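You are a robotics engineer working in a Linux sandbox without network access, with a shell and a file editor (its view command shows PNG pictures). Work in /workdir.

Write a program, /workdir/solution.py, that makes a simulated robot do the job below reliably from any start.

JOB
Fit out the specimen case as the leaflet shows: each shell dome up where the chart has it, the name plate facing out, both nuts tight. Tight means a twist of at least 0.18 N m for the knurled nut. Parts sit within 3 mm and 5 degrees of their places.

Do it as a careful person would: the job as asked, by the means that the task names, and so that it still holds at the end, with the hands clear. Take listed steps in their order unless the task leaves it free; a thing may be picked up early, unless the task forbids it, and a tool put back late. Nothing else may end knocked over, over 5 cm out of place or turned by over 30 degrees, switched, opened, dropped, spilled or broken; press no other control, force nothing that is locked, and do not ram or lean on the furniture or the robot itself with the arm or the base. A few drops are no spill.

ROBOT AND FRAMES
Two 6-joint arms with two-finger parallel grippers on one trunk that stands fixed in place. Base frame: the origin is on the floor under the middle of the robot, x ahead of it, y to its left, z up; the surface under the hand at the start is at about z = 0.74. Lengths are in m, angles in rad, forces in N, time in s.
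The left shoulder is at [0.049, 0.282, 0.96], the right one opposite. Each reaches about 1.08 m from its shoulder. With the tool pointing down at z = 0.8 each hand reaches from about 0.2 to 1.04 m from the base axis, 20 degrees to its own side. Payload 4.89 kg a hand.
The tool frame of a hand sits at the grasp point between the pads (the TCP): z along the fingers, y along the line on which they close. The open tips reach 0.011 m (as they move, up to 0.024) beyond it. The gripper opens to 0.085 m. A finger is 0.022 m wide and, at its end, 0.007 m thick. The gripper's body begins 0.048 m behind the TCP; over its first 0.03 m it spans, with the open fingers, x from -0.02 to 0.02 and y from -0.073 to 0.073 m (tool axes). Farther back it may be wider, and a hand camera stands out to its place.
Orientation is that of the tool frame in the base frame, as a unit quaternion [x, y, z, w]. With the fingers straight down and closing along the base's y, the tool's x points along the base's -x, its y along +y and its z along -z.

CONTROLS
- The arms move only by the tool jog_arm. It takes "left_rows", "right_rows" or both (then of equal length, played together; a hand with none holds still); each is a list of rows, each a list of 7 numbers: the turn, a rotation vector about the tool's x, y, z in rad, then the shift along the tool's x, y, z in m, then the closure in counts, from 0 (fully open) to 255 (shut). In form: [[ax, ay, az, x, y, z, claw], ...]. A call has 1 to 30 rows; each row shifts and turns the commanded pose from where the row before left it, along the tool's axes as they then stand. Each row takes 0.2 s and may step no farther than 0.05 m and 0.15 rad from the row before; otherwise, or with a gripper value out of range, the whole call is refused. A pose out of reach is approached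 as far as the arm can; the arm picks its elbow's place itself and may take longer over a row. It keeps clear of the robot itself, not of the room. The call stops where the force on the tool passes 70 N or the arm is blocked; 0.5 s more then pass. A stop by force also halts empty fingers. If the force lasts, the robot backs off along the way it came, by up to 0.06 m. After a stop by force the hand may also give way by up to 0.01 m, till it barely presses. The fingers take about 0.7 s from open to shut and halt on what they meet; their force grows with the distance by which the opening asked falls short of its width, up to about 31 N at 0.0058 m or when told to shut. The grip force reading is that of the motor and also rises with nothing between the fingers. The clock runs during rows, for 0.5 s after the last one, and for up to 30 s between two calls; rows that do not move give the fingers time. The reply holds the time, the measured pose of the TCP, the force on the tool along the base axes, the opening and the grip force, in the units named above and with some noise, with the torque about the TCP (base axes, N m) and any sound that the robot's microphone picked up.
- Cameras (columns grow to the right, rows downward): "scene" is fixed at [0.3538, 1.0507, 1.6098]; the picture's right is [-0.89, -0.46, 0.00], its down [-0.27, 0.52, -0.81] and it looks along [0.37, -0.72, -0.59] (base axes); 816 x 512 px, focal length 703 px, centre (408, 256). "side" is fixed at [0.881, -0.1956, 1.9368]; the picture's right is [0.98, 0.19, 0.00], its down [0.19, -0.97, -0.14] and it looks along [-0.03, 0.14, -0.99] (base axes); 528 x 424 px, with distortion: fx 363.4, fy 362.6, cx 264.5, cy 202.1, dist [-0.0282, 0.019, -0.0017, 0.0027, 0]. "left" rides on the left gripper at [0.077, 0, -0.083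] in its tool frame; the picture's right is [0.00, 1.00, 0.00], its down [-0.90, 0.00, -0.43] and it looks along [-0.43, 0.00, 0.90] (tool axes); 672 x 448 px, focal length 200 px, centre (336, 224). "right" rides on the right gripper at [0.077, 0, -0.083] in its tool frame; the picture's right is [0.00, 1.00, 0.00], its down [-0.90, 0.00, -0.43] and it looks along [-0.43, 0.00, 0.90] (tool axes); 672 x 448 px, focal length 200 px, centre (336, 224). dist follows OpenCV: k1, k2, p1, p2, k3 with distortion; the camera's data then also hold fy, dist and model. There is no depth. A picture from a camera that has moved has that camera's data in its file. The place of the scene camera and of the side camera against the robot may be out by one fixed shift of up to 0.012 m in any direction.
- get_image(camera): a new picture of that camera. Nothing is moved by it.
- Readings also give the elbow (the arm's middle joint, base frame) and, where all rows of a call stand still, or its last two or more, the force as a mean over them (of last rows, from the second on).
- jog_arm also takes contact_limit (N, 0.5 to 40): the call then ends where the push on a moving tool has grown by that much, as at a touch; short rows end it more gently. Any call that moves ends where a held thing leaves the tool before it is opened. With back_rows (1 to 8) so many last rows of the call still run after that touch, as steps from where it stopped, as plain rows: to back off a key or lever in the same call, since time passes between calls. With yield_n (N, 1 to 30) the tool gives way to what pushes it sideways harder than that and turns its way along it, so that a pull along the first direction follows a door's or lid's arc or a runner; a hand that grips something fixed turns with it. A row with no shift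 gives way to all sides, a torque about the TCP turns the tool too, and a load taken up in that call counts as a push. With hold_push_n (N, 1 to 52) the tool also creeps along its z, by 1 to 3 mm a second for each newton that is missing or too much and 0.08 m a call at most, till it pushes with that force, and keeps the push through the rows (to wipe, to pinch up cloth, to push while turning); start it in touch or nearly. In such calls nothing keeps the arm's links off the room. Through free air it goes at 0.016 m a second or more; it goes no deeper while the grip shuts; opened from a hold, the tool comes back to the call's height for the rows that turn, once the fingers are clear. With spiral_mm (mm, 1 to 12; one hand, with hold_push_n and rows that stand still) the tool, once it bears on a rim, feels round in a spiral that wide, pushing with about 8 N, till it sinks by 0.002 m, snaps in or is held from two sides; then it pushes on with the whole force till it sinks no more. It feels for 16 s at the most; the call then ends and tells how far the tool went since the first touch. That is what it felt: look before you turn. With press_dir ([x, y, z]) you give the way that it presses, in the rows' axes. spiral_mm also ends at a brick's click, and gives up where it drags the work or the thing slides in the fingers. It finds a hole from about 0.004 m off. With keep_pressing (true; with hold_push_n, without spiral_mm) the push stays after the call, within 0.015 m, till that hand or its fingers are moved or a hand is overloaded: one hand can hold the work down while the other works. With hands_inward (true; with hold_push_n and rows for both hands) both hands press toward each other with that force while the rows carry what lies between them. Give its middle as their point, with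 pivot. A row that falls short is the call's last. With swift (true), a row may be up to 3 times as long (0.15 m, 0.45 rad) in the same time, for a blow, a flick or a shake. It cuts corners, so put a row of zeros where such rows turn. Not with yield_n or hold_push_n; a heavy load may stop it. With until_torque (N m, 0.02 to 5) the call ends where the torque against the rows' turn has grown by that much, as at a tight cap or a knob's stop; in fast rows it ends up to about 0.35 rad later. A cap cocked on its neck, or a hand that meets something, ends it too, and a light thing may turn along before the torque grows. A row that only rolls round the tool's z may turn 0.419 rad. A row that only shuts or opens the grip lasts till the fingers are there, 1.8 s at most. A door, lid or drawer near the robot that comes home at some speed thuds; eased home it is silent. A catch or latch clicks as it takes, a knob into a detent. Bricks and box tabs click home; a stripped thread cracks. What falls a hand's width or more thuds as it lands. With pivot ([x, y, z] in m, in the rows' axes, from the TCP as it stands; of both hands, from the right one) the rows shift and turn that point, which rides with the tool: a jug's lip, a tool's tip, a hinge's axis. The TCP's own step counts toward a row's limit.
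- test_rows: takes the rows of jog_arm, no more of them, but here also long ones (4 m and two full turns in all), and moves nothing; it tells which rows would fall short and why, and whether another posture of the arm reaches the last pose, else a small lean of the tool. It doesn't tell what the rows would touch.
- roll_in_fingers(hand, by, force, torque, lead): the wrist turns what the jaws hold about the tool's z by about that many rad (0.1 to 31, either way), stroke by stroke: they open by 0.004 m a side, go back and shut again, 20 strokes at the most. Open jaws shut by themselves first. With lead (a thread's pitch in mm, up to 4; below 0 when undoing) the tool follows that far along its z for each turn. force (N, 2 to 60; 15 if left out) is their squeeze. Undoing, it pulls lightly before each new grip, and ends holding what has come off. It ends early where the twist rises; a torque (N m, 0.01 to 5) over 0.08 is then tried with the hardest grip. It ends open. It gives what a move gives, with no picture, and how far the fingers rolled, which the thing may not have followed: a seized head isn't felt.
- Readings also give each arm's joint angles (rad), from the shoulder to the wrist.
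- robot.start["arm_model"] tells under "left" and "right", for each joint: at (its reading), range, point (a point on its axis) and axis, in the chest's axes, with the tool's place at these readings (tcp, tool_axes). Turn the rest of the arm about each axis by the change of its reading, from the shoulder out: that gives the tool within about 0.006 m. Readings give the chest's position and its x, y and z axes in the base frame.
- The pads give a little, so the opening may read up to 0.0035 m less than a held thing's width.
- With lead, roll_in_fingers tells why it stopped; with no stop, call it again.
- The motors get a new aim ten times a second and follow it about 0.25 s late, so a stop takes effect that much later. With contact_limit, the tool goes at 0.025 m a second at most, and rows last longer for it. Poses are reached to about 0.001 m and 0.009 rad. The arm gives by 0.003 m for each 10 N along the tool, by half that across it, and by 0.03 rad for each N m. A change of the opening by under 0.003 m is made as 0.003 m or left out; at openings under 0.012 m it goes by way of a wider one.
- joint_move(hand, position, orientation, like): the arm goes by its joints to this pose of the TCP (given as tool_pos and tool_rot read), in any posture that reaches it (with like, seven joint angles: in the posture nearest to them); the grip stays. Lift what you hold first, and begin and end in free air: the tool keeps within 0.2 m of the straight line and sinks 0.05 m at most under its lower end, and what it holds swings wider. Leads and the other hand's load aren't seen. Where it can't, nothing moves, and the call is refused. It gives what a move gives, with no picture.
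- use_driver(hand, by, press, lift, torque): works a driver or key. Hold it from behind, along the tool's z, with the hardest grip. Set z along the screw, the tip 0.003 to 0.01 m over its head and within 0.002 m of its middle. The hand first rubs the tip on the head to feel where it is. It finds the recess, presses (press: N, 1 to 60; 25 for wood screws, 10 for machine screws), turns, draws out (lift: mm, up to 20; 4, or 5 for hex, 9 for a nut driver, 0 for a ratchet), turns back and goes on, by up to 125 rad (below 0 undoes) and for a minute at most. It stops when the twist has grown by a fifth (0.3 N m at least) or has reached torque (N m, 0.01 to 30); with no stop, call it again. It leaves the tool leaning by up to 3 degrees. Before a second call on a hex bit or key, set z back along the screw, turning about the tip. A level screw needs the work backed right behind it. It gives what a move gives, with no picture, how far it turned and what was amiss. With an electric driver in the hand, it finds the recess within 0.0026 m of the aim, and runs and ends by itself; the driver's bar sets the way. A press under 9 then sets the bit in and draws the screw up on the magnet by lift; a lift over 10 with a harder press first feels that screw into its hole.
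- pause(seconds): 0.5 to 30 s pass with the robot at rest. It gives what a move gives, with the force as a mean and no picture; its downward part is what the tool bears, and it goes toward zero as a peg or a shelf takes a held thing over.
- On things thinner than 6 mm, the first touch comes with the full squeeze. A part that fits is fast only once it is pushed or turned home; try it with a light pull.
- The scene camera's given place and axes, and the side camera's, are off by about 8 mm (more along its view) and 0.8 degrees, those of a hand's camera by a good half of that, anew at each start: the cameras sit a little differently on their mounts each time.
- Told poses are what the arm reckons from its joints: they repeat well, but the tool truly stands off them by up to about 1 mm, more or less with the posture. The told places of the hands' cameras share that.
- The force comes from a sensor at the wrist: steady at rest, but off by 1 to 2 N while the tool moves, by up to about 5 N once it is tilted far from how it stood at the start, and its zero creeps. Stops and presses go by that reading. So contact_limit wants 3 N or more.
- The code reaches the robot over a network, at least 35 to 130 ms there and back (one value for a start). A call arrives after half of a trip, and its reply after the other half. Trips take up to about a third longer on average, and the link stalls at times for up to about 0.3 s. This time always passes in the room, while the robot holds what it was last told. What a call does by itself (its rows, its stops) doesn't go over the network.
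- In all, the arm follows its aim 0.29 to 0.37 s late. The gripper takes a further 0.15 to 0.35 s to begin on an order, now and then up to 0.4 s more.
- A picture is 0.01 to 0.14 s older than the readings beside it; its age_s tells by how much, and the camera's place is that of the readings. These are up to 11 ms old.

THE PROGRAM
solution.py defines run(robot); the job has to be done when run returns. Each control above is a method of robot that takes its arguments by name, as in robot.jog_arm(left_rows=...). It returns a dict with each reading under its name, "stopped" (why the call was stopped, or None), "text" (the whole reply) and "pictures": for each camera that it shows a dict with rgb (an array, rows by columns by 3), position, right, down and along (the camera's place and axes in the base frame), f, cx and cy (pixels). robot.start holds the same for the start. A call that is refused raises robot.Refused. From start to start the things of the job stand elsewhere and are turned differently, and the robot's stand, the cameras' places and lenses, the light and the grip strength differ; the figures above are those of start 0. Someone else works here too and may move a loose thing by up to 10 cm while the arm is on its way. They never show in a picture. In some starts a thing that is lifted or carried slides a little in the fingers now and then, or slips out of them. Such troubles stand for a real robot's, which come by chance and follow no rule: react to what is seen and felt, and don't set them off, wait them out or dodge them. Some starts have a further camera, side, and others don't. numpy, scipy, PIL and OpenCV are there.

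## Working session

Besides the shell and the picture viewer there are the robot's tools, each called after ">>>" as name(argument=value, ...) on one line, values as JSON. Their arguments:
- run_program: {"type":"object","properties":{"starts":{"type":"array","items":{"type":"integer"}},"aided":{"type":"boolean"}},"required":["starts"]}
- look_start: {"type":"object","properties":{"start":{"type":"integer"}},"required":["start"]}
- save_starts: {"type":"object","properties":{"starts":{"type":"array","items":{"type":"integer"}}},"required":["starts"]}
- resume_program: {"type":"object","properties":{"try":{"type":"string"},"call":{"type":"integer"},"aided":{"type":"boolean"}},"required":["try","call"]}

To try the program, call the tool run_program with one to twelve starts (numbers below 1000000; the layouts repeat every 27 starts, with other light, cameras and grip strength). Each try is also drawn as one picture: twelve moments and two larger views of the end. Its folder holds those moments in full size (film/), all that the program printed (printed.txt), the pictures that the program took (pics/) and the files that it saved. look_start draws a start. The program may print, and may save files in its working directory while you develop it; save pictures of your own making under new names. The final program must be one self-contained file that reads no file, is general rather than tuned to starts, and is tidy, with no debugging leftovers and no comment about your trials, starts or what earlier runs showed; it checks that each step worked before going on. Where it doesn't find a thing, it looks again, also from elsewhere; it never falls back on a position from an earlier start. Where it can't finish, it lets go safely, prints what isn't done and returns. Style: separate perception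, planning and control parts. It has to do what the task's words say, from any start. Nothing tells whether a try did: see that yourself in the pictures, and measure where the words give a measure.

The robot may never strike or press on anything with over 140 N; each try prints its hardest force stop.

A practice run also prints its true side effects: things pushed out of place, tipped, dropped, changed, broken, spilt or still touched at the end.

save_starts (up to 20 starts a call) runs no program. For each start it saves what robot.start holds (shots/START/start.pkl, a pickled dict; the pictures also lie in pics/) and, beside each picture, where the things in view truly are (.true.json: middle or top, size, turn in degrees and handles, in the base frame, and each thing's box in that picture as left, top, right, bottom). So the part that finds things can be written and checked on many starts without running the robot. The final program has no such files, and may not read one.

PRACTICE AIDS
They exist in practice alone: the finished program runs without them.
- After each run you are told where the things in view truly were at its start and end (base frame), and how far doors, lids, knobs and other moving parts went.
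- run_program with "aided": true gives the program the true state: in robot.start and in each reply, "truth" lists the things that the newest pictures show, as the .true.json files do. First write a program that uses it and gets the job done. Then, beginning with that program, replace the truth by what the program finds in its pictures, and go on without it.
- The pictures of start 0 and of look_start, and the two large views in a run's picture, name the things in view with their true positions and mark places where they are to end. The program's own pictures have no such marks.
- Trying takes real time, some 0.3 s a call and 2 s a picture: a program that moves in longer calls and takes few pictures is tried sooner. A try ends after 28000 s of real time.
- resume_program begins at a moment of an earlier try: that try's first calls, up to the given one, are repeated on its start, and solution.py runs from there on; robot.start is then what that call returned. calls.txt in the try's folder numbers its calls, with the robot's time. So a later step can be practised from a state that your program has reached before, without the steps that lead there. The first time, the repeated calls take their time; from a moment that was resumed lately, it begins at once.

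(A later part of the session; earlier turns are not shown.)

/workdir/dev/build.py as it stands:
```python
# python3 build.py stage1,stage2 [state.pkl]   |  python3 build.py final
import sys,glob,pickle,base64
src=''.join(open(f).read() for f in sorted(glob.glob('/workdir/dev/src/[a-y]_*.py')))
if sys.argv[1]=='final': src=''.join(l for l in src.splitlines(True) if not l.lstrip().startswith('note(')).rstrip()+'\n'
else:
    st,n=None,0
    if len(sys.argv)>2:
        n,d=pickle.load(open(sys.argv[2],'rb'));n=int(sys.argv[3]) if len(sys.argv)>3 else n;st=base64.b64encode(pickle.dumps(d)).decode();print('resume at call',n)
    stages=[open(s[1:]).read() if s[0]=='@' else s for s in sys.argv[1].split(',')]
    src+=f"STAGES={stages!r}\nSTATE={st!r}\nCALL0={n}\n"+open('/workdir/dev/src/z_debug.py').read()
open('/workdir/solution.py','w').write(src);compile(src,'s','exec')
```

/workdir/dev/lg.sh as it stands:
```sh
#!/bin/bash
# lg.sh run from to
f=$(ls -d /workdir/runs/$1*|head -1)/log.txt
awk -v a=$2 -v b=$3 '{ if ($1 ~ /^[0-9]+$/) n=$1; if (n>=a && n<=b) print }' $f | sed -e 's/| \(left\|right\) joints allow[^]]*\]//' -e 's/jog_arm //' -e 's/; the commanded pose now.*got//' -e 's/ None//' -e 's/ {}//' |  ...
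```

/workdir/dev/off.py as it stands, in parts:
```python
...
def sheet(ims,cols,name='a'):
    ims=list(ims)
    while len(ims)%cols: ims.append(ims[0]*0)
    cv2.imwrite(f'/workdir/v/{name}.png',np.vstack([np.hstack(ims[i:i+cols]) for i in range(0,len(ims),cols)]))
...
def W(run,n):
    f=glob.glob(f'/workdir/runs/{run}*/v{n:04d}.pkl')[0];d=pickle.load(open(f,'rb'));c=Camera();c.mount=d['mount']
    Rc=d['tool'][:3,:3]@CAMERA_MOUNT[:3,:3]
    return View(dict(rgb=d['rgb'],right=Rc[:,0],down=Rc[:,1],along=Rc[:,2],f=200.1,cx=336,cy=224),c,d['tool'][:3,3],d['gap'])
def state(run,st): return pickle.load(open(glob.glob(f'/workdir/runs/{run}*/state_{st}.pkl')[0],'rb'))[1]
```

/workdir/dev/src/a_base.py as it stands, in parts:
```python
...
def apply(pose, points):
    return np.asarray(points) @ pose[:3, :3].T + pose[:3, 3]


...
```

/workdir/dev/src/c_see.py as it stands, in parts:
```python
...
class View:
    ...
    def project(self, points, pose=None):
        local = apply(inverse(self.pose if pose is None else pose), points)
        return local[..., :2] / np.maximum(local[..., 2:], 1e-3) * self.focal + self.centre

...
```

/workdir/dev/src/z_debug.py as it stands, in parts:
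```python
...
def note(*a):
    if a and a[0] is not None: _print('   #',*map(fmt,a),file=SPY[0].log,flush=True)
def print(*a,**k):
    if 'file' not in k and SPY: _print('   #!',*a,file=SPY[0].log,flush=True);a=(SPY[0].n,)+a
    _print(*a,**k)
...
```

>>> run_program(starts=[100,101,102,103,104,113])

```text
start 100: the program ran to its end; ended at 3050 s after 540 calls; force stops 0; side effects: none; picture: runs/026_start100/film.png
truly, at the start (base frame, m): specimen case middle [0.936, -0.078, 0.767], turned -89.0 degrees; long divider middle [0.808, -0.339, 0.761], turned -10.0 degrees; short divider middle [0.909, -0.462, 0.761], turned -100.0 degrees; short divider middle [0.868, -0.455, 0.761], turned -100.0 degrees; short divider middle [0.826, -0.448, 0.761], turned -100.0 degrees; short divider middle [0.785, -0.441, 0.761], turned -100.0 degrees; name plate middle [0.722, -0.43, 0.762], turned -100.0 degrees; fan scallop middle [0.834, 0.335, 0.746], turned 107.0 degrees; young paua middle [0.831, 0.183, 0.747], turned -56.0 degrees; rock mussel middle [0.671, 0.214, 0.747], turned 148.0 degrees; ribbed cockle middle [0.969, 0.267, 0.748], turned -96.0 degrees; sea urchin middle [0.922, 0.171, 0.75], turned -70.0 degrees; spotted cowrie middle [0.683, 0.14, 0.75], turned -89.0 degrees; turban snail middle [0.657, 0.282, 0.752], turned -120.0 degrees; violet snail middle [0.736, 0.208, 0.75], turned 160.0 degrees; cushion star middle [0.833, 0.27, 0.746], turned 23.0 degrees
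truly, at the end (base frame, m): specimen case middle [0.936, -0.079, 0.767], turned -88.0 degrees; long divider middle [0.939, -0.078, 0.761], turned 92.0 degrees; short divider middle [0.943, -0.176, 0.761], turned 2.0 degrees; short divider middle [0.94, -0.111, 0.761], turned 2.0 degrees; short divider middle [0.938, -0.046, 0.761], turned 2.0 degrees; short divider middle [0.936, 0.019, 0.761], turned 2.0 degrees; name plate middle [0.857, -0.077, 0.771], turned -90.0 degrees; fan scallop middle [0.97, 0.054, 0.754], turned 156.0 degrees; young paua middle [0.973, -0.016, 0.755], turned 4.0 degrees; rock mussel middle [0.975, -0.077, 0.755], turned -88.0 degrees; ribbed cockle middle [0.978, -0.141, 0.756], turned -46.0 degrees; sea urchin middle [0.979, -0.206, 0.758], turned -19.0 degrees; spotted cowrie middle [0.9, 0.053, 0.757], turned 2.0 degrees; turban snail middle [0.902, -0.019, 0.76], turned -70.0 degrees; violet snail middle [0.903, -0.079, 0.758], turned -149.0 degrees; cushion star middle [0.908, -0.142, 0.754], turned 32.0 degrees
379 name plate: the name plate didn't go into its holder
389 name plate: a part has left the rack
391 name plate: a part has left the rack
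393 name plate: a part has left the rack
395 FAILED name plate
434 first nut: a nut didn't get tight
455 first nut: a nut didn't get tight
476 first nut: a nut didn't get tight

start 101: the program ran to its end; ended at 1664 s after 684 calls; force stops 0; side effects: none; picture: runs/026_start101/film.png
truly, at the start (base frame, m): specimen case middle [0.914, -0.041, 0.767], turned -86.0 degrees; long divider middle [0.832, -0.27, 0.761], turned -2.0 degrees; short divider middle [0.949, -0.379, 0.761], turned -92.0 degrees; short divider middle [0.907, -0.377, 0.761], turned -92.0 degrees; short divider middle [0.865, -0.376, 0.761], turned -92.0 degrees; short divider middle [0.823, -0.375, 0.761], turned -92.0 degrees; name plate middle [0.759, -0.373, 0.762], turned -92.0 degrees; fan scallop middle [0.942, 0.215, 0.746], turned -131.0 degrees; young paua middle [0.769, 0.256, 0.747], turned 2.0 degrees; rock mussel middle [1.071, 0.461, 0.747], turned 57.0 degrees; ribbed cockle middle [0.7, 0.315, 0.748], turned -10.0 degrees; sea urchin middle [0.684, 0.42, 0.75], turned 178.0 degrees; spotted cowrie middle [0.781, 0.18, 0.75], turned -85.0 degrees; turban snail middle [0.713, 0.201, 0.752], turned -3.0 degrees; violet snail middle [0.658, 0.253, 0.75], turned 58.0 degrees; cushion star middle [0.639, 0.353, 0.746], turned 20.0 degrees
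truly, at the end (base frame, m): specimen case middle [0.914, -0.042, 0.767], turned -86.0 degrees; long divider middle [0.918, -0.042, 0.761], turned 94.0 degrees; short divider middle [0.923, -0.139, 0.761], turned 4.0 degrees; short divider middle [0.92, -0.074, 0.761], turned 4.0 degrees; short divider middle [0.916, -0.009, 0.761], turned 4.0 degrees; short divider middle [0.911, 0.056, 0.761], turned 4.0 degrees; name plate middle [0.836, -0.047, 0.762], turned -86.0 degrees; fan scallop middle [0.943, 0.087, 0.754], turned -166.0 degrees; young paua middle [0.951, 0.023, 0.755], turned 2.0 degrees; rock mussel middle [0.955, -0.102, 0.77], turned -84.0 degrees; ribbed cockle middle [0.956, -0.106, 0.756], turned -56.0 degrees; sea urchin middle [0.961, -0.169, 0.758], turned 170.0 degrees; spotted cowrie middle [0.876, 0.083, 0.757], turned 7.0 degrees; turban snail middle [0.869, -0.057, 0.76], turned -45.0 degrees; violet snail middle [0.898, -0.03, 0.758], turned 11.0 degrees; cushion star middle [0.887, -0.109, 0.754], turned -25.0 degrees
49 calibrating the left camera: the left camera could not be calibrated
59 calibrating the left camera: the left camera could not be calibrated
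183 wedge clam: the left hand was stopped: stopped in row 5 (left hand): the held thing left the tool; the commanded pose is now the measured one
330 rock mussel: the case is not where it was
334 rock mussel: the case is not where it was
338 rock mussel: the case is not where it was
342 rock mussel: the case is not where it was
344 FAILED rock mussel
386 turban snail: the fingers met something beside the turban snail
416 turban snail: the fingers met something beside the turban snail
446 turban snail: the fingers met something beside the turban snail
476 turban snail: the fingers met something beside the turban snail
478 FAILED turban snail

start 102: the program ran to its end; ended at 1309 s after 512 calls; force stops 0; side effects: none; picture: runs/026_start102/film.png
truly, at the start (base frame, m): specimen case middle [0.911, -0.058, 0.767], turned -95.0 degrees; long divider middle [0.83, -0.341, 0.761], turned -3.0 degrees; short divider middle [0.945, -0.451, 0.761], turned -93.0 degrees; short divider middle [0.903, -0.449, 0.761], turned -93.0 degrees; short divider middle [0.861, -0.447, 0.761], turned -93.0 degrees; short divider middle [0.819, -0.445, 0.761], turned -93.0 degrees; name plate middle [0.755, -0.442, 0.762], turned -93.0 degrees; fan scallop middle [0.64, 0.356, 0.746], turned -120.0 degrees; young paua middle [0.936, 0.419, 0.747], turned 163.0 degrees; rock mussel middle [0.961, 0.186, 0.747], turned -59.0 degrees; ribbed cockle middle [0.984, 0.329, 0.748], turned -173.0 degrees; sea urchin middle [0.902, 0.188, 0.75], turned 89.0 degrees; spotted cowrie middle [0.705, 0.221, 0.75], turned 52.0 degrees; turban snail middle [0.849, 0.243, 0.752], turned -71.0 degrees; violet snail middle [0.884, 0.338, 0.75], turned -127.0 degrees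; cushion star middle [0.737, 0.3, 0.746], turned 145.0 degrees
truly, at the end (base frame, m): specimen case middle [0.91, -0.058, 0.767], turned -96.0 degrees; long divider middle [0.913, -0.059, 0.761], turned 84.0 degrees; short divider middle [0.903, -0.155, 0.761], turned -6.0 degrees; short divider middle [0.91, -0.091, 0.761], turned -6.0 degrees; short divider middle [0.916, -0.026, 0.761], turned -6.0 degrees; short divider middle [0.923, 0.038, 0.761], turned -6.0 degrees; name plate middle [0.832, -0.054, 0.771], turned -96.0 degrees; fan scallop middle [0.962, 0.066, 0.754], turned -171.0 degrees; young paua middle [0.952, 0.004, 0.755], turned 179.0 degrees; rock mussel middle [0.948, -0.063, 0.755], turned -94.0 degrees; ribbed cockle middle [0.941, -0.128, 0.756], turned 132.0 degrees; sea urchin middle [0.935, -0.194, 0.758], turned 35.0 degrees; spotted cowrie middle [0.892, 0.073, 0.757], turned -8.0 degrees; turban snail middle [0.884, 0.009, 0.76], turned -126.0 degrees; violet snail middle [0.879, -0.055, 0.758], turned 178.0 degrees; cushion star middle [0.869, -0.119, 0.754], turned 106.0 degrees
212 cushion star: the left hand missed its grip
273 rock mussel: the left hand missed its grip
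421 name plate: the name plate didn't go into its holder
431 name plate: a part has left the rack
433 name plate: a part has left the rack
435 name plate: a part has left the rack
437 FAILED name plate

start 103: the program ran to its end; ended at 76 s after 42 calls; force stops 0; side effects: none; picture: runs/026_start103/film.png
truly, at the start (base frame, m): specimen case middle [0.912, -0.004, 0.767], turned -95.0 degrees; long divider middle [0.838, -0.292, 0.761], turned -5.0 degrees; short divider middle [0.948, -0.408, 0.761], turned -95.0 degrees; short divider middle [0.907, -0.404, 0.761], turned -95.0 degrees; short divider middle [0.865, -0.4, 0.761], turned -95.0 degrees; short divider middle [0.823, -0.396, 0.761], turned -95.0 degrees; name plate middle [0.759, -0.391, 0.762], turned -95.0 degrees; fan scallop middle [0.944, 0.456, 0.746], turned -71.0 degrees; young paua middle [0.706, 0.182, 0.747], turned -22.0 degrees; rock mussel middle [0.693, 0.305, 0.747], turned -24.0 degrees; ribbed cockle middle [0.993, 0.264, 0.748], turned 180.0 degrees; sea urchin middle [0.787, 0.24, 0.75], turned 70.0 degrees; spotted cowrie middle [0.791, 0.323, 0.75], turned 16.0 degrees; turban snail middle [0.617, 0.255, 0.752], turned -2.0 degrees; violet snail middle [1.054, 0.274, 0.75], turned -147.0 degrees; cushion star middle [0.742, 0.477, 0.746], turned -84.0 degrees
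truly, at the end (base frame, m): specimen case middle [0.912, -0.004, 0.767], turned -95.0 degrees; long divider middle [0.838, -0.293, 0.762], turned -5.0 degrees; short divider middle [0.948, -0.408, 0.761], turned -95.0 degrees; short divider middle [0.907, -0.404, 0.761], turned -95.0 degrees; short divider middle [0.865, -0.4, 0.761], turned -95.0 degrees; short divider middle [0.823, -0.396, 0.761], turned -95.0 degrees; name plate middle [0.759, -0.391, 0.762], turned -95.0 degrees; fan scallop middle [0.944, 0.456, 0.746], turned -71.0 degrees; young paua middle [0.706, 0.182, 0.747], turned -22.0 degrees; rock mussel middle [0.693, 0.305, 0.747], turned -24.0 degrees; ribbed cockle middle [0.993, 0.264, 0.748], turned 180.0 degrees; sea urchin middle [0.787, 0.24, 0.75], turned 70.0 degrees; spotted cowrie middle [0.791, 0.323, 0.75], turned 16.0 degrees; turban snail middle [0.617, 0.255, 0.752], turned -2.0 degrees; violet snail middle [1.054, 0.274, 0.75], turned -147.0 degrees; cushion star middle [0.742, 0.477, 0.746], turned -84.0 degrees
27 bringing the case within reach: the right hand was stopped: stopped in row 13 (right hand): the held thing left the tool; the commanded pose is now the measured one
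31 bringing the case within reach: the lid is not where it was
35 bringing the case within reach: the lid is not where it was
39 bringing the case within reach: the lid is not where it was
41 FAILED bringing the case within reach

start 104: the program ran to its end; ended at 1297 s after 488 calls; force stops 0; side effects: none; picture: runs/026_start104/film.png
truly, at the start (base frame, m): specimen case middle [0.919, -0.053, 0.767], turned -94.0 degrees; long divider middle [0.822, -0.298, 0.761], turned 2.0 degrees; short divider middle [0.946, -0.397, 0.761], turned -88.0 degrees; short divider middle [0.904, -0.399, 0.761], turned -88.0 degrees; short divider middle [0.862, -0.401, 0.761], turned -88.0 degrees; short divider middle [0.82, -0.403, 0.761], turned -88.0 degrees; name plate middle [0.756, -0.406, 0.762], turned -88.0 degrees; fan scallop middle [0.839, 0.464, 0.746], turned 69.0 degrees; young paua middle [0.645, 0.182, 0.747], turned -54.0 degrees; rock mussel middle [0.964, 0.313, 0.747], turned -81.0 degrees; ribbed cockle middle [0.715, 0.375, 0.748], turned 67.0 degrees; sea urchin middle [0.765, 0.24, 0.75], turned 1.0 degrees; spotted cowrie middle [0.92, 0.371, 0.75], turned -89.0 degrees; turban snail middle [0.649, 0.269, 0.752], turned -19.0 degrees; violet snail middle [0.898, 0.214, 0.75], turned 154.0 degrees; cushion star middle [0.961, 0.199, 0.746], turned 100.0 degrees
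truly, at the end (base frame, m): specimen case middle [0.919, -0.052, 0.767], turned -94.0 degrees; long divider middle [0.922, -0.052, 0.761], turned 86.0 degrees; short divider middle [0.915, -0.149, 0.761], turned -4.0 degrees; short divider middle [0.919, -0.084, 0.761], turned -4.0 degrees; short divider middle [0.924, -0.02, 0.761], turned -4.0 degrees; short divider middle [0.929, 0.045, 0.761], turned -4.0 degrees; name plate middle [0.84, -0.047, 0.762], turned -94.0 degrees; fan scallop middle [0.97, 0.083, 0.754], turned 115.0 degrees; young paua middle [0.964, 0.01, 0.755], turned -1.0 degrees; rock mussel middle [0.957, -0.054, 0.755], turned 86.0 degrees; ribbed cockle middle [0.954, -0.119, 0.756], turned 112.0 degrees; sea urchin middle [0.947, -0.185, 0.758], turned 1.0 degrees; spotted cowrie middle [0.9, 0.09, 0.757], turned -2.0 degrees; turban snail middle [0.894, 0.015, 0.76], turned 26.0 degrees; violet snail middle [0.888, -0.05, 0.758], turned -165.0 degrees; cushion star middle [0.885, -0.115, 0.754], turned 0.0 degrees
234 cushion star: the left hand was stopped: stopped in row 4 (left hand): the held thing left the tool; the commanded pose is now the measured one
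260 rock mussel: the left hand missed its grip
437 first nut: the lid is not where it was

start 113: the program ran to its end; ended at 121 s after 60 calls; force stops 0; side effects: none; picture: runs/026_start113/film.png
truly, at the start (base frame, m): specimen case middle [0.926, -0.141, 0.767], turned 95.0 degrees; long divider middle [0.825, -0.424, 0.761], turned -17.0 degrees; short divider middle [0.909, -0.56, 0.761], turned -107.0 degrees; short divider middle [0.868, -0.547, 0.761], turned -107.0 degrees; short divider middle [0.828, -0.535, 0.761], turned -107.0 degrees; short divider middle [0.788, -0.522, 0.761], turned -107.0 degrees; name plate middle [0.727, -0.503, 0.762], turned -107.0 degrees; fan scallop middle [0.796, 0.269, 0.746], turned 9.0 degrees; young paua middle [0.874, 0.189, 0.747], turned -36.0 degrees; rock mussel middle [0.975, 0.206, 0.747], turned 173.0 degrees; ribbed cockle middle [0.647, 0.166, 0.748], turned -47.0 degrees; sea urchin middle [0.865, 0.092, 0.75], turned 119.0 degrees; spotted cowrie middle [0.721, 0.187, 0.75], turned -162.0 degrees; turban snail middle [0.799, 0.153, 0.752], turned -163.0 degrees; violet snail middle [0.789, 0.342, 0.75], turned 34.0 degrees; cushion star middle [0.712, 0.25, 0.746], turned 123.0 degrees
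truly, at the end (base frame, m): specimen case middle [0.926, -0.141, 0.767], turned 95.0 degrees; long divider middle [0.825, -0.424, 0.761], turned -17.0 degrees; short divider middle [0.909, -0.56, 0.761], turned -107.0 degrees; short divider middle [0.868, -0.547, 0.761], turned -107.0 degrees; short divider middle [0.828, -0.535, 0.761], turned -107.0 degrees; short divider middle [0.788, -0.522, 0.761], turned -107.0 degrees; name plate middle [0.727, -0.503, 0.762], turned -107.0 degrees; fan scallop middle [0.796, 0.269, 0.746], turned 9.0 degrees; young paua middle [0.874, 0.189, 0.747], turned -36.0 degrees; rock mussel middle [0.975, 0.206, 0.747], turned 173.0 degrees; ribbed cockle middle [0.647, 0.166, 0.748], turned -47.0 degrees; sea urchin middle [0.865, 0.092, 0.75], turned 119.0 degrees; spotted cowrie middle [0.721, 0.187, 0.75], turned -162.0 degrees; turban snail middle [0.799, 0.153, 0.752], turned -163.0 degrees; violet snail middle [0.789, 0.342, 0.75], turned 34.0 degrees; cushion star middle [0.712, 0.25, 0.746], turned 123.0 degrees
20 finding the things: the left camera could not be calibrated
45 bringing the case within reach: the lid is out of reach
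49 bringing the case within reach: the lid is out of reach
53 bringing the case within reach: the lid is out of reach
57 bringing the case within reach: the lid is out of reach
59 FAILED bringing the case within reach
```

```bash
cd /workdir/dev
./lg.sh 026_start100 360 480 215 | grep -v get_image | sed -e 's/ t [0-9.]* / /' | cut -c1-200 | head -90
```

```text
   # refit case 0 (745.8 -105.2 739.0 yaw -92.60) 0.92 169 moved 0.96
   # part (0.5 -2.5 35.4 yaw 0.29) 1.00 12 grip (-2.5 -0.1 45.7 yaw -179.95) tilt [-0.35  0.95]
361 right 1 [0.6608, -0.0999, 0.8294] [0.721, 0.693, -0.002, -0.004] F [-0.7, 0.2, 0.3] M [-0.05, -0.09, 0.03] gap 0.004 16.2 
   # refit case 0 (745.8 -105.5 739.0 yaw -92.63) 0.92 166 moved 0.32
   # part (0.8 -0.3 33.3 yaw 0.67) 0.92 12 grip (-3.6 -0.1 48.0 yaw 179.72) tilt [-0.34  1.39]
363 right 1 [0.6609, -0.0987, 0.8304] [0.724, 0.69, -0.002, -0.008] F [-0.5, -0.1, 0.3] M [0.0, -0.08, 0.04] gap 0.004 16.7 
   # refit case 0 (745.7 -105.3 739.1 yaw -92.64) 0.91 168 moved 0.23
   # part (0.2 -0.4 32.3 yaw 0.50) 1.00 12 grip (-4.7 -0.1 50.0 yaw 179.39) tilt [-0.64  2.1 ]
365 right 1 [0.6609, -0.0987, 0.8304] [0.727, 0.686, -0.002, -0.008] F [-0.3, 0.2, 0.4] M [-0.05, -0.07, 0.02] gap 0.004 16.3 
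   # refit case 0 (745.7 -105.5 739.0 yaw -92.69) 0.91 167 moved 0.16
   # part (0.7 -0.4 30.6 yaw 0.37) 1.00 12 grip (-5.6 -0.1 51.7 yaw 179.03) tilt [-0.64  2.39]
367 right 1 [0.6609, -0.0987, 0.8304] [0.727, 0.686, -0.002, -0.008] F [-0.5, -0.1, 0.3] M [-0.02, -0.09, 0.01] gap 0.004 16.0 
368 right 7 {'contact_limit': 3} [0.6606, -0.0975, 0.8161] [0.727, 0.686, -0.002, -0.008] F [-0.3, 0.3, 0.7] M [-0.03, -0.06, 0.05] gap 0.004 16.4 
369 right 2 [0.6644, -0.098, 0.816] [0.727, 0.686, -0.002, -0.008] F [-0.4, 0.0, 0.1] M [-0.02, -0.05, 0.03] gap 0.004 16.5 
370 right 7 {'contact_limit': 3} [0.6644, -0.0981, 0.8106] [0.727, 0.686, -0.002, -0.008] F [-0.3, 0.1, 0.9] M [-0.02, -0.06, 0.05] gap 0.004 16.6 stopped in row 7 (right hand): the force on the tool 
371 right 15 [0.6643, -0.0966, 0.8101] [0.727, 0.686, 0.001, -0.013] F [-0.3, 1.7, 5.0] M [0.12, -0.09, 0.02] gap 0.004 15.8 
372 right 11 {'contact_limit': 3} [0.6642, -0.0978, 0.8082] [0.727, 0.687, 0.0, -0.012] F [-0.1, 0.1, 0.3] M [0.01, -0.08, 0.05] gap 0.004 16.7 stopped in row 6 (right hand): the force on the tool cha
   # plate (-0.8 -0.2 8.3 yaw 0.38) tips 44.50
373 right 7 {'contact_limit': 3} [0.6644, -0.0975, 0.8085] [0.727, 0.687, -0.004, -0.008] F [-0.2, 0.2, 0.2] M [-0.04, -0.06, 0.03] gap 0.004 16.4 stopped in row 4 (right hand): the force on the tool 
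374 right 23 [0.6644, -0.0975, 0.808] [0.727, 0.686, -0.001, -0.01] F [-0.5, 2.6, 4.4] M [0.1, -0.09, 0.05] gap 0.004 16.2 
375 right 11 {'contact_limit': 3} [0.664, -0.098, 0.8067] [0.727, 0.686, -0.002, -0.009] F [-0.4, 0.7, 0.0] M [-0.1, -0.05, 0.04] gap 0.004 16.5 stopped in row 5 (right hand): the force on the tool ch
   # plate (-0.2 -0.4 6.9 yaw 0.31) tips 43.00
376 right 7 {'contact_limit': 3} [0.6641, -0.0982, 0.8066] [0.727, 0.686, -0.001, -0.01] F [-0.2, 0.2, 1.0] M [-0.06, -0.03, 0.05] gap 0.004 16.2 stopped in row 3 (right hand): the force on the tool c
377 right 28 [0.6644, -0.095, 0.8062] [0.73, 0.684, 0.0, -0.013] F [-0.9, 1.9, 5.7] M [0.19, -0.06, 0.07] gap 0.004 16.7 
378 right 4 [0.6639, -0.098, 0.8047] [0.73, 0.683, 0.0, -0.013] F [0.1, 4.6, 4.1] M [0.16, -0.12, 0.03] gap 0.004 17.1 
379 right 11 {'contact_limit': 3} [0.6639, -0.0982, 0.8048] [0.73, 0.683, -0.001, -0.012] F [0.5, 3.2, 0.7] M [0.06, -0.04, 0.05] gap 0.004 16.9 stopped in row 3 (right hand): the force on the tool ch
   # plate (-0.3 -0.6 4.9 yaw -0.19) tips 41.10
   #! name plate: the name plate didn't go into its holder
380 left 1 [0.5597, 0.4994, 0.9789] [-0.001, 1.0, -0.002, 0.0] F [-0.1, -0.1, -0.3] M [0.02, -0.01, 0.02] gap 0.0852 0.1 
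381 right 28 {'contact_limit': 3} [0.6637, -0.0984, 0.8048] [0.73, 0.683, 0.0, -0.013] F [0.5, 3.3, 0.4] M [0.04, -0.08, 0.05] gap 0.004 16.2 stopped in row 2 (right hand): the force on the tool chang
382 right 1 [0.6639, -0.0999, 0.8049] [0.73, 0.683, -0.005, -0.009] F [-0.2, 0.8, 0.3] M [-0.12, -0.04, 0.06] gap 0.01 0.1 
383 right 1 [0.6642, -0.0999, 0.8303] [0.73, 0.683, -0.005, -0.009] F [-0.6, 0.2, -0.3] M [-0.04, -0.08, 0.04] gap 0.01 0.0 
384 right 14 [0.7413, -0.1004, 0.8767] [0.0, 1.0, -0.001, -0.002] F [-0.5, 0.5, 0.3] M [-0.1, -0.09, 0.01] gap 0.0848 0.1 
386 right 10 [0.7017, -0.0872, 0.8768] [0.498, 0.867, 0.0, -0.001] F [0.0, 0.1, 0.2] M [-0.02, 0.01, 0.03] gap 0.0848 0.1 
388 right 17 [0.7024, -0.1139, 0.8773] [-0.501, 0.865, 0.0, 0.0] F [-0.7, 0.4, 0.2] M [-0.08, -0.1, 0.04] gap 0.0848 0.0 
   #! name plate: a part has left the rack
390 left 1 [0.5597, 0.4993, 0.9789] [-0.001, 1.0, -0.002, 0.0] F [0.2, -0.2, -0.5] M [0.05, 0.04, 0.01] gap 0.0852 0.0 
391 right 1 [0.7024, -0.1139, 0.8773] [-0.501, 0.866, 0.0, 0.0] F [-0.5, 0.7, -0.1] M [-0.14, -0.07, 0.04] gap 0.0848 0.0 
   #! name plate: a part has left the rack
392 left 1 [0.5597, 0.4993, 0.9789] [-0.001, 1.0, -0.002, 0.0] F [0.0, -0.2, -0.5] M [0.03, 0.01, 0.01] gap 0.0852 0.0 
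393 right 1 [0.7024, -0.1139, 0.8772] [-0.501, 0.866, 0.0, 0.0] F [-0.7, 0.7, -0.2] M [-0.13, -0.09, 0.05] gap 0.0848 0.1 
   #! name plate: a part has left the rack
394 left 1 [0.5597, 0.4993, 0.9789] [-0.001, 1.0, -0.002, 0.0] F [0.1, -0.1, -0.7] M [0.02, 0.02, 0.01] gap 0.0852 0.0 
395 right 1 [0.7024, -0.1139, 0.8772] [-0.501, 0.866, 0.0, 0.0] F [-0.6, 0.7, 0.0] M [-0.12, -0.09, 0.05] gap 0.0848 0.0 
   #! FAILED name plate
396 right 10 [0.9096, -0.1164, 0.8461] [0.0, 1.0, -0.001, -0.002] F [-0.3, 0.1, 0.6] M [-0.02, -0.06, 0.01] gap 0.0848 0.0 
   # refit lid 0 (936.3 -78.5 739.8 yaw -88.93) 0.91 256 moved 0.11
398 right 5 [0.9324, -0.0793, 0.7965] [-0.008, 0.997, 0.0, 0.078] F [-0.8, 0.3, 1.2] M [-0.03, -0.1, 0.02] gap 0.04 0.2 
399 right 10 {'contact_limit': 4.0} [0.9329, -0.0794, 0.7708] [-0.008, 0.997, 0.0, 0.078] F [-1.0, 0.3, 0.7] M [-0.04, -0.12, 0.02] gap 0.04 0.1 
400 right 1 [0.9328, -0.0793, 0.7708] [-0.008, 0.997, 0.0, 0.078] F [-0.9, 0.5, 0.6] M [-0.21, -0.14, -0.01] gap 0.0228 19.9 
401 right 3 [0.9325, -0.0797, 0.7911] [-0.008, 0.997, 0.0, 0.078] F [-0.6, 0.3, -3.3] M [-0.04, -0.05, -0.01] gap 0.0228 19.5 
402 right 14 [0.7419, -0.1059, 0.8314] [0.023, 0.997, -0.005, 0.078] F [-0.5, 0.3, -2.4] M [-0.02, -0.04, 0.04] gap 0.0228 20.4 
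   # refit case 0 (744.8 -104.6 740.1 yaw -92.65) 0.88 269 moved 1.23
   # part (2.5 0.8 23.0 yaw 0.27) 0.82 213 grip (-1.0 -3.8 30.4 yaw -90.18) tilt [-0.35 -0.22]
404 right 1 [0.7412, -0.1033, 0.832] [0.023, 0.997, -0.008, 0.073] F [-0.4, 0.2, -3.1] M [0.01, -0.07, 0.03] gap 0.0228 20.3 
   # refit case 0 (744.8 -105.2 739.8 yaw -92.59) 0.86 264 moved 0.55
   # part (-0.3 -0.3 23.5 yaw 0.25) 0.76 210 grip (-1.2 -3.8 30.5 yaw -90.23) tilt [-0.7  -0.54]
406 right 9 {'contact_limit': 3} [0.7415, -0.1037, 0.8234] [0.023, 0.997, -0.008, 0.074] F [-0.7, 0.1, -2.7] M [-0.01, -0.12, 0.03] gap 0.0228 19.9 
407 right 28 [0.7402, -0.1036, 0.8219] [0.024, 0.997, -0.009, 0.074] F [0.5, 1.1, -2.6] M [-0.13, -0.16, -0.07] gap 0.0228 19.2 
408 right 13 [0.7411, -0.1042, 0.821] [0.024, 0.997, -0.005, 0.072] F [-0.8, -0.2, -2.8] M [0.02, -0.08, 0.04] gap 0.0228 20.0 
409 right 9 {'contact_limit': 8} [0.742, -0.1041, 0.8088] [0.024, 0.997, -0.004, 0.072] F [-1.1, 0.1, -1.1] M [0.1, -0.17, 0.04] gap 0.0228 19.7 stopped in row 9 (right hand): the force on the tool ch
   # lid (0.2 0.5 0.3 yaw 0.07)
410 right 1 [0.742, -0.1041, 0.809] [0.024, 0.997, -0.004, 0.072] F [-1.1, 0.4, 0.9] M [-0.05, -0.15, 0.03] gap 0.04 0.1 
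411 right 1 [0.7414, -0.1044, 0.8385] [0.024, 0.997, -0.004, 0.072] F [-1.0, -0.1, 0.0] M [0.03, -0.15, 0.01] gap 0.0404 0.1 
   # DONE lid
412 right 11 [0.74, -0.4397, 0.9304] [0.0, 1.0, 0.001, -0.002] F [-0.7, 0.8, -0.2] M [-0.11, -0.12, 0.05] gap 0.0848 0.1 
414 right 8 [0.8794, -0.6198, 0.9495] [0.0, 1.0, 0.001, -0.002] F [-0.4, 0.2, -0.1] M [-0.05, -0.08, 0.02] gap 0.0848 0.0 
416 right 6 [0.7393, -0.6395, 0.93] [0.0, 1.0, 0.0, -0.001] F [0.1, 0.7, 0.4] M [-0.08, 0.0, 0.02] gap 0.0848 0.1 
   # found first nut (677.5 -578.5 740.0 yaw 0.00)
   # found second nut (632.5 -421.0 740.0 yaw 0.00)
418 right 5 [0.7535, -0.5786, 0.8217] [-0.001, 1.0, 0.0, -0.002] F [-0.6, 0.4, 0.9] M [-0.04, -0.12, 0.03] gap 0.0848 0.0 
   # sight first nut 0.02 (677.6 -578.4 740.0 yaw 0.00) 1.24 in case (475.8 -45.7 0.0 yaw 92.59)
420 right 4 [0.6771, -0.5787, 0.7941] [0.0, 1.0, 0.0, 0.0] F [-0.2, -0.2, 0.9] M [0.04, -0.04, 0.02] gap 0.0376 0.0 
421 right 15 {'contact_limit': 3} [0.6769, -0.5783, 0.7629] [0.0, 1.0, 0.0, -0.001] F [-0.2, 0.2, 1.2] M [-0.03, -0.05, 0.07] gap 0.0376 0.0 stopped in row 15 (right hand): the force on the tool chang
   # take first nut width 26.00 short 4.60 yaw -0.00
422 right 1 [0.6769, -0.5784, 0.7648] [0.0, 1.0, 0.0, -0.001] F [-0.2, 0.3, 0.3] M [-0.06, -0.05, 0.05] gap 0.0376 0.1 
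423 right 1 [0.6769, -0.5784, 0.7648] [0.0, 1.0, 0.0, -0.001] F [-0.2, 0.3, 0.4] M [-0.04, -0.06, 0.05] gap 0.0256 19.8 
   # gap 25.60
424 right 28 [0.7332, -0.1083, 0.8282] [0.0, 1.0, 0.0, -0.001] F [-0.6, -0.3, -0.3] M [0.06, -0.11, 0.03] gap 0.0256 20.1 
425 right 10 [0.7532, 0.0685, 0.8235] [0.0, 1.0, 0.0, -0.001] F [-0.5, -0.4, 0.3] M [0.03, -0.08, 0.05] gap 0.0256 19.8 
   # refit lid 0 (745.8 -104.6 778.2 yaw -92.59) 0.86 168 moved 1.17
427 right 1 [0.7531, 0.0684, 0.8246] [0.0, 1.0, 0.0, -0.001] F [-0.6, 0.0, 0.2] M [-0.03, -0.1, 0.04] gap 0.0256 19.7 
428 right 16 {'contact_limit': 3} [0.7527, 0.0686, 0.8128] [0.0, 1.0, 0.0, -0.001] F [-1.2, 0.3, 0.8] M [-0.03, -0.04, 0.05] gap 0.0256 19.5 stopped in row 15 (right hand): the force on the tool chang
   # nut (0.7 -0.2 5.6 yaw 92.59)
429 roll_in_fingers right 0 {'hand': 'right', 'by': 31, 'lead': 1.0, 'torque': 0.28} [0.7525, 0.0676, 0.8104] [0.906, 0.423, 0.005, -0.007] F [-0.4, 0.6, 0.1] M [-0.08, -0.04, 0.04] gap 0.0388 0.1 | f
430 roll_in_fingers right 0 {'hand': 'right', 'by': 31, 'lead': 1.0, 'torque': 0.28} [0.7528, 0.0682, 0.8078] [0.905, 0.426, 0.01, -0.004] F [-0.5, 0.2, 0.5] M [-0.04, -0.08, 0.02] gap 0.0384 0.0 | fi
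431 roll_in_fingers right 0 {'hand': 'right', 'by': 31, 'lead': 1.0, 'torque': 0.28} [0.7527, 0.0688, 0.8061] [0.905, 0.426, 0.01, -0.005] F [-0.6, 0.4, 0.2] M [-0.05, -0.09, 0.04] gap 0.0384 0.1 | fi
432 roll_in_fingers right 0 {'hand': 'right', 'by': 31, 'lead': 1.0, 'torque': 0.28} [0.753, 0.0681, 0.8059] [0.26, 0.966, 0.007, 0.006] F [-0.7, 0.4, 0.3] M [-0.06, -0.1, 0.03] gap 0.0388 0.0 | finge
433 roll_in_fingers right 0 {'hand': 'right', 'by': 31, 'lead': 1.0, 'torque': 0.28} [0.7529, 0.0699, 0.8062] [0.466, 0.885, 0.001, 0.004] F [-0.6, 0.6, 0.1] M [-0.07, -0.11, 0.03] gap 0.0392 0.1 | fi
434 roll_in_fingers right 0 {'hand': 'right', 'by': 31, 'lead': 1.0, 'torque': 0.28} [0.7532, 0.0693, 0.806] [0.885, 0.466, 0.002, 0.003] F [-0.5, 0.8, 0.2] M [-0.1, -0.09, 0.01] gap 0.0384 0.0 | fing
```

```bash
cd /workdir/runs; nproc; for d in 026_*; do echo $d; stat -c '%y %n' $d/solution.py $d/film.png $d/log.txt $d/v0003.pkl 2>/dev/null| cut -c12-19,36-; done; stat -c '%y %n' 026_start104/state_*.pkl | sort | cut -c12-19,49- | tr '\n' ' '; grep -h roll_in 026_start100/log.txt | sed -e 's/.*| //' | cut -c1-200 | head -8
```

```text
2
026_start100
04:44:22 026_start100/solution.py
00:00:00 026_start100/film.png
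06:47:00 026_start100/log.txt
04:44:31 026_start100/v0003.pkl
026_start101
04:44:21 026_start101/solution.py
00:00:00 026_start101/film.png
05:36:26 026_start101/log.txt
04:44:29 026_start101/v0003.pkl
026_start102
04:44:54 026_start102/solution.py
00:00:00 026_start102/film.png
05:28:12 026_start102/log.txt
04:45:02 026_start102/v0003.pkl
026_start103
04:44:53 026_start103/solution.py
00:00:00 026_start103/film.png
04:46:48 026_start103/log.txt
04:45:01 026_start103/v0003.pkl
026_start104
04:44:21 026_start104/solution.py
00:00:00 026_start104/film.png
05:27:52 026_start104/log.txt
04:44:29 026_start104/v0003.pkl
026_start113
04:44:21 026_start113/solution.py
00:00:00 026_start113/film.png
04:47:34 026_start113/log.txt
04:44:30 026_start113/v0003.pkl
04:45:21/state_finding_the_things.pkl 04:47:18/state_bringing_the_case_within_reach.pkl 04:47:45/state_calibrating_the_left_camera.pkl 04:48:12/state_calibrating_the_right_camera.pkl 04:49:25/state_long_divider.pkl 04:50:47/state_short_divider_1.pkl 04:52:02/state_short_divider_2.pkl 04:53:16/state_short_divider_3.pkl 04:54:33/state_short_divider_4.pkl 04:56:05/state_sea_urchin.pkl 04:56:57/state_wedge_clam.pkl 04:57:42/state_ribbed_cockle.pkl 04:59:25/state_cushion_star.pkl 05:00:32/state_rock_mussel.pkl 05:01:13/state_violet_snail.pkl 05:02:29/state_young_paua.pkl 05:04:03/state_turban_snail.pkl 05:04:52/state_fan_scallop.pkl 05:05:41/state_spotted_cowrie.pkl 05:07:18/state_name_plate.pkl 05:08:43/state_lid.pkl 05:18:31/state_first_nut.pkl 05:26:39/state_second_nut.pkl 05:27:47/state_putting_the_case_back.pkl fingers rolled: 17.977 strokes: 7
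fingers rolled: 15.708 strokes: 6
fingers rolled: 12.566 strokes: 7
fingers rolled: 10.804 strokes: 9
fingers rolled: 13.003 strokes: 9
fingers rolled: 13.788 strokes: 5
fingers rolled: 14.661 strokes: 6
fingers rolled: 7.767 strokes: 5 stopped: it turns too hard, or the strokes slip, at about 0.23 N m
```

```bash
cd /workdir/dev; ./lg.sh 026_start100 352 360 200 | sed -e 's/ t [0-9.]* / /'; ./lg.sh 026_start102 392 412 200 | sed -e 's/ t [0-9.]* / /' | grep -v get_im; cat > t1.py <<'E'
exec(open('off.py').read())
def crop(v,P,r=50,sc=5):
    u=v.project(P);im=cv2.getRectSubPix(v.rgb.astype(np.uint8)[:,:,::-1].copy(),(2*r,2*r),(float(u[0]),float(u[1])))
    return cv2.resize(im,None,fx=sc,fy=sc,interpolation=cv2.INTER_CUBIC)[::-1,::-1]
ims=[]
for run,ns in (('026_start100',(360,366,385,387)),('026_start102',(400,406,427,429))):
    case=state(run,'spotted_cowrie')['case'][2]
    for n in ns:
        try: ims.append(crop(W(run,n),apply(case,(0,-.082,.04)),50,4))
        except Exception as e: print(n,e);ims.append(np.zeros((400,400,3),np.uint8))
sheet(ims,4)
E
python3 t1.py; ls ../runs/026_start102/v04[0-3]*
```

```text
352 left 16 [0.5594, 0.4997, 0.979] [-0.002, 1.0, -0.002, 0.0] F [-0.2, -0.2, -0.3] M [0.05, -0.04, 0.0] gap 0.0852 0.1 
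353 right 15 [0.713, -0.4752, 0.8308] [0.762, 0.647, 0.0, -0.003] F [-0.7, 0.1, 0.4] M [-0.02, -0.12, 0.02] gap 0.0852 0.0 
354 get_image right
   # rack fit (720.9 -430.0 748.0 yaw -99.05) 0.79
355 right 4 [0.7212, -0.4291, 0.8139] [0.759, 0.651, -0.001, -0.002] F [-0.5, -0.4, 0.9] M [0.08, -0.08, 0.04] gap 0.018 0.0 
356 right 6 {'contact_limit': 4.0} [0.7207, -0.4291, 0.7924] [0.759, 0.651, 0.0, -0.003] F [-0.3, 0.0, 0.8] M [-0.01, -0.05, 0.05] gap 0.018 0.0 
357 right 1 [0.7207, -0.4291, 0.7925] [0.759, 0.651, -0.001, -0.002] F [-0.6, -0.1, 0.9] M [-0.01, -0.1, 0.05] gap 0.004 16.7 
358 right 2 [0.7208, -0.4291, 0.8077] [0.759, 0.651, 0.0, -0.003] F [-0.5, 0.2, -0.1] M [-0.02, -0.06, 0.03] gap 0.004 16.9 
359 right 22 [0.6586, -0.1, 0.8292] [0.721, 0.693, -0.002, -0.004] F [-0.2, 0.2, 0.7] M [-0.06, -0.02, 0.04] gap 0.004 16.4 
360 get_image right
   # refit case 0 (745.8 -105.2 739.0 yaw -92.60) 0.92 169 moved 0.96
   # part (0.5 -2.5 35.4 yaw 0.29) 1.00 12 grip (-2.5 -0.1 45.7 yaw -179.95) tilt [-0.35  0.95]
392 left 9 [0.8313, 0.0749, 0.8218] [-0.002, 1.0, 0.001, -0.001] F [0.3, -0.8, 0.7] M [0.12, 0.04, 0.03] gap 0.0851 0.0 
   # refit case 0 (719.7 -54.3 740.5 yaw -89.53) 0.87 142 moved 0.08
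   # sight fan scallop 0.02 (752.8 75.0 748.0 yaw 0.00) 0.57 in case (-129.0 34.2 8.0 yaw 89.53)
   # DONE fan scallop
394 left 16 [0.5598, 0.4994, 0.9803] [-0.002, 1.0, 0.001, 0.0] F [-0.2, -0.9, 0.3] M [0.15, -0.03, 0.04] gap 0.0851 0.1 
395 right 14 [0.7525, -0.4914, 0.8318] [0.723, 0.691, -0.001, 0.004] F [0.0, -0.4, 0.3] M [0.09, -0.02, 0.02] gap 0.0847 0.0 
   # rack fit (755.4 -442.2 748.0 yaw -92.19) 0.79
397 right 4 [0.7548, -0.4428, 0.8153] [0.723, 0.691, -0.001, 0.004] F [0.6, -0.3, 0.5] M [0.04, 0.09, 0.02] gap 0.0181 0.0 
398 right 6 {'contact_limit': 4.0} [0.7553, -0.4433, 0.7927] [0.72, 0.694, 0.001, -0.001] F [0.3, -0.6, 0.4] M [0.12, 0.04, 0.04] gap 0.0181 0.0 
399 right 1 [0.7553, -0.4432, 0.7928] [0.72, 0.694, 0.001, 0.0] F [0.4, -0.4, 0.5] M [0.07, 0.04, 0.04] gap 0.004 24.4 
400 right 2 [0.755, -0.4432, 0.8079] [0.72, 0.694, 0.001, -0.001] F [0.2, -0.2, -0.4] M [0.03, 0.04, 0.01] gap 0.004 24.0 
401 right 26 [0.6349, -0.0562, 0.8282] [0.706, 0.708, 0.001, 0.0] F [0.1, -0.2, 0.5] M [0.06, 0.03, 0.02] gap 0.004 23.5 
   # refit case 0 (720.5 -53.8 739.1 yaw -89.36) 0.89 160 moved 1.00
   # part (-1.0 -0.2 40.7 yaw -0.66) 0.67 12 grip (3.0 -0.4 39.4 yaw -179.80) tilt [-0.02 -0.76]
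403 right 1 [0.635, -0.0571, 0.8275] [0.703, 0.711, 0.001, 0.001] F [-0.3, -0.1, 0.4] M [0.04, -0.04, 0.01] gap 0.004 24.4 
   # refit case 0 (720.3 -53.7 739.4 yaw -89.35) 0.89 166 moved 0.28
   # part (-1.6 0.2 44.8 yaw -0.25) 0.67 12 grip (5.0 -0.5 34.6 yaw -179.72) tilt [-0.01 -1.62]
405 right 1 [0.6345, -0.0593, 0.8272] [0.703, 0.711, 0.001, 0.001] F [0.0, -0.1, 0.4] M [0.04, 0.04, 0.02] gap 0.004 24.8 
   # refit case 0 (720.6 -53.9 738.9 yaw -89.33) 0.90 163 moved 0.36
   # part (-1.5 -0.4 50.1 yaw -0.33) 0.67 12 grip (7.3 -0.7 28.8 yaw -179.66) tilt [-0.  -2.7]
407 right 1 [0.6352, -0.0612, 0.8264] [0.703, 0.711, 0.001, 0.001] F [0.0, 0.1, 0.1] M [0.01, 0.02, 0.01] gap 0.004 24.0 
   # refit case 0 (720.5 -53.9 739.4 yaw -89.34) 0.89 166 moved 0.08
   # part (-1.4 0.6 54.8 yaw -0.31) 0.92 12 grip (9.3 -0.9 23.0 yaw -179.68) tilt [-0.02 -3.75]
409 right 1 [0.6347, -0.0624, 0.8263] [0.703, 0.711, 0.001, 0.001] F [0.6, 0.1, 0.1] M [0.01, 0.09, 0.04] gap 0.004 24.5 
410 right 7 {'contact_limit': 3} [0.6348, -0.0624, 0.8111] [0.703, 0.711, 0.001, 0.001] F [0.2, 0.0, 0.2] M [0.0, 0.03, 0.01] gap 0.004 24.1 
411 right 2 [0.6385, -0.0627, 0.8109] [0.703, 0.711, 0.001, 0.001] F [-0.3, -0.2, 0.2] M [0.02, -0.04, 0.02] gap 0.004 24.2 
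412 right 7 {'contact_limit': 3} [0.6385, -0.0627, 0.8108] [0.703, 0.711, 0.001, 0.001] F [-0.5, -0.4, 0.3] M [0.06, -0.06, 0.01] gap 0.004 23.8 stopped in row 4 (right hand): the force on the
400 list index out of range
../runs/026_start102/v0402.pkl
../runs/026_start102/v0404.pkl
../runs/026_start102/v0406.pkl
../runs/026_start102/v0408.pkl
../runs/026_start102/v0427.pkl
../runs/026_start102/v0429.pkl
../runs/026_start102/v0431.pkl
../runs/026_start102/v0439.pkl
```

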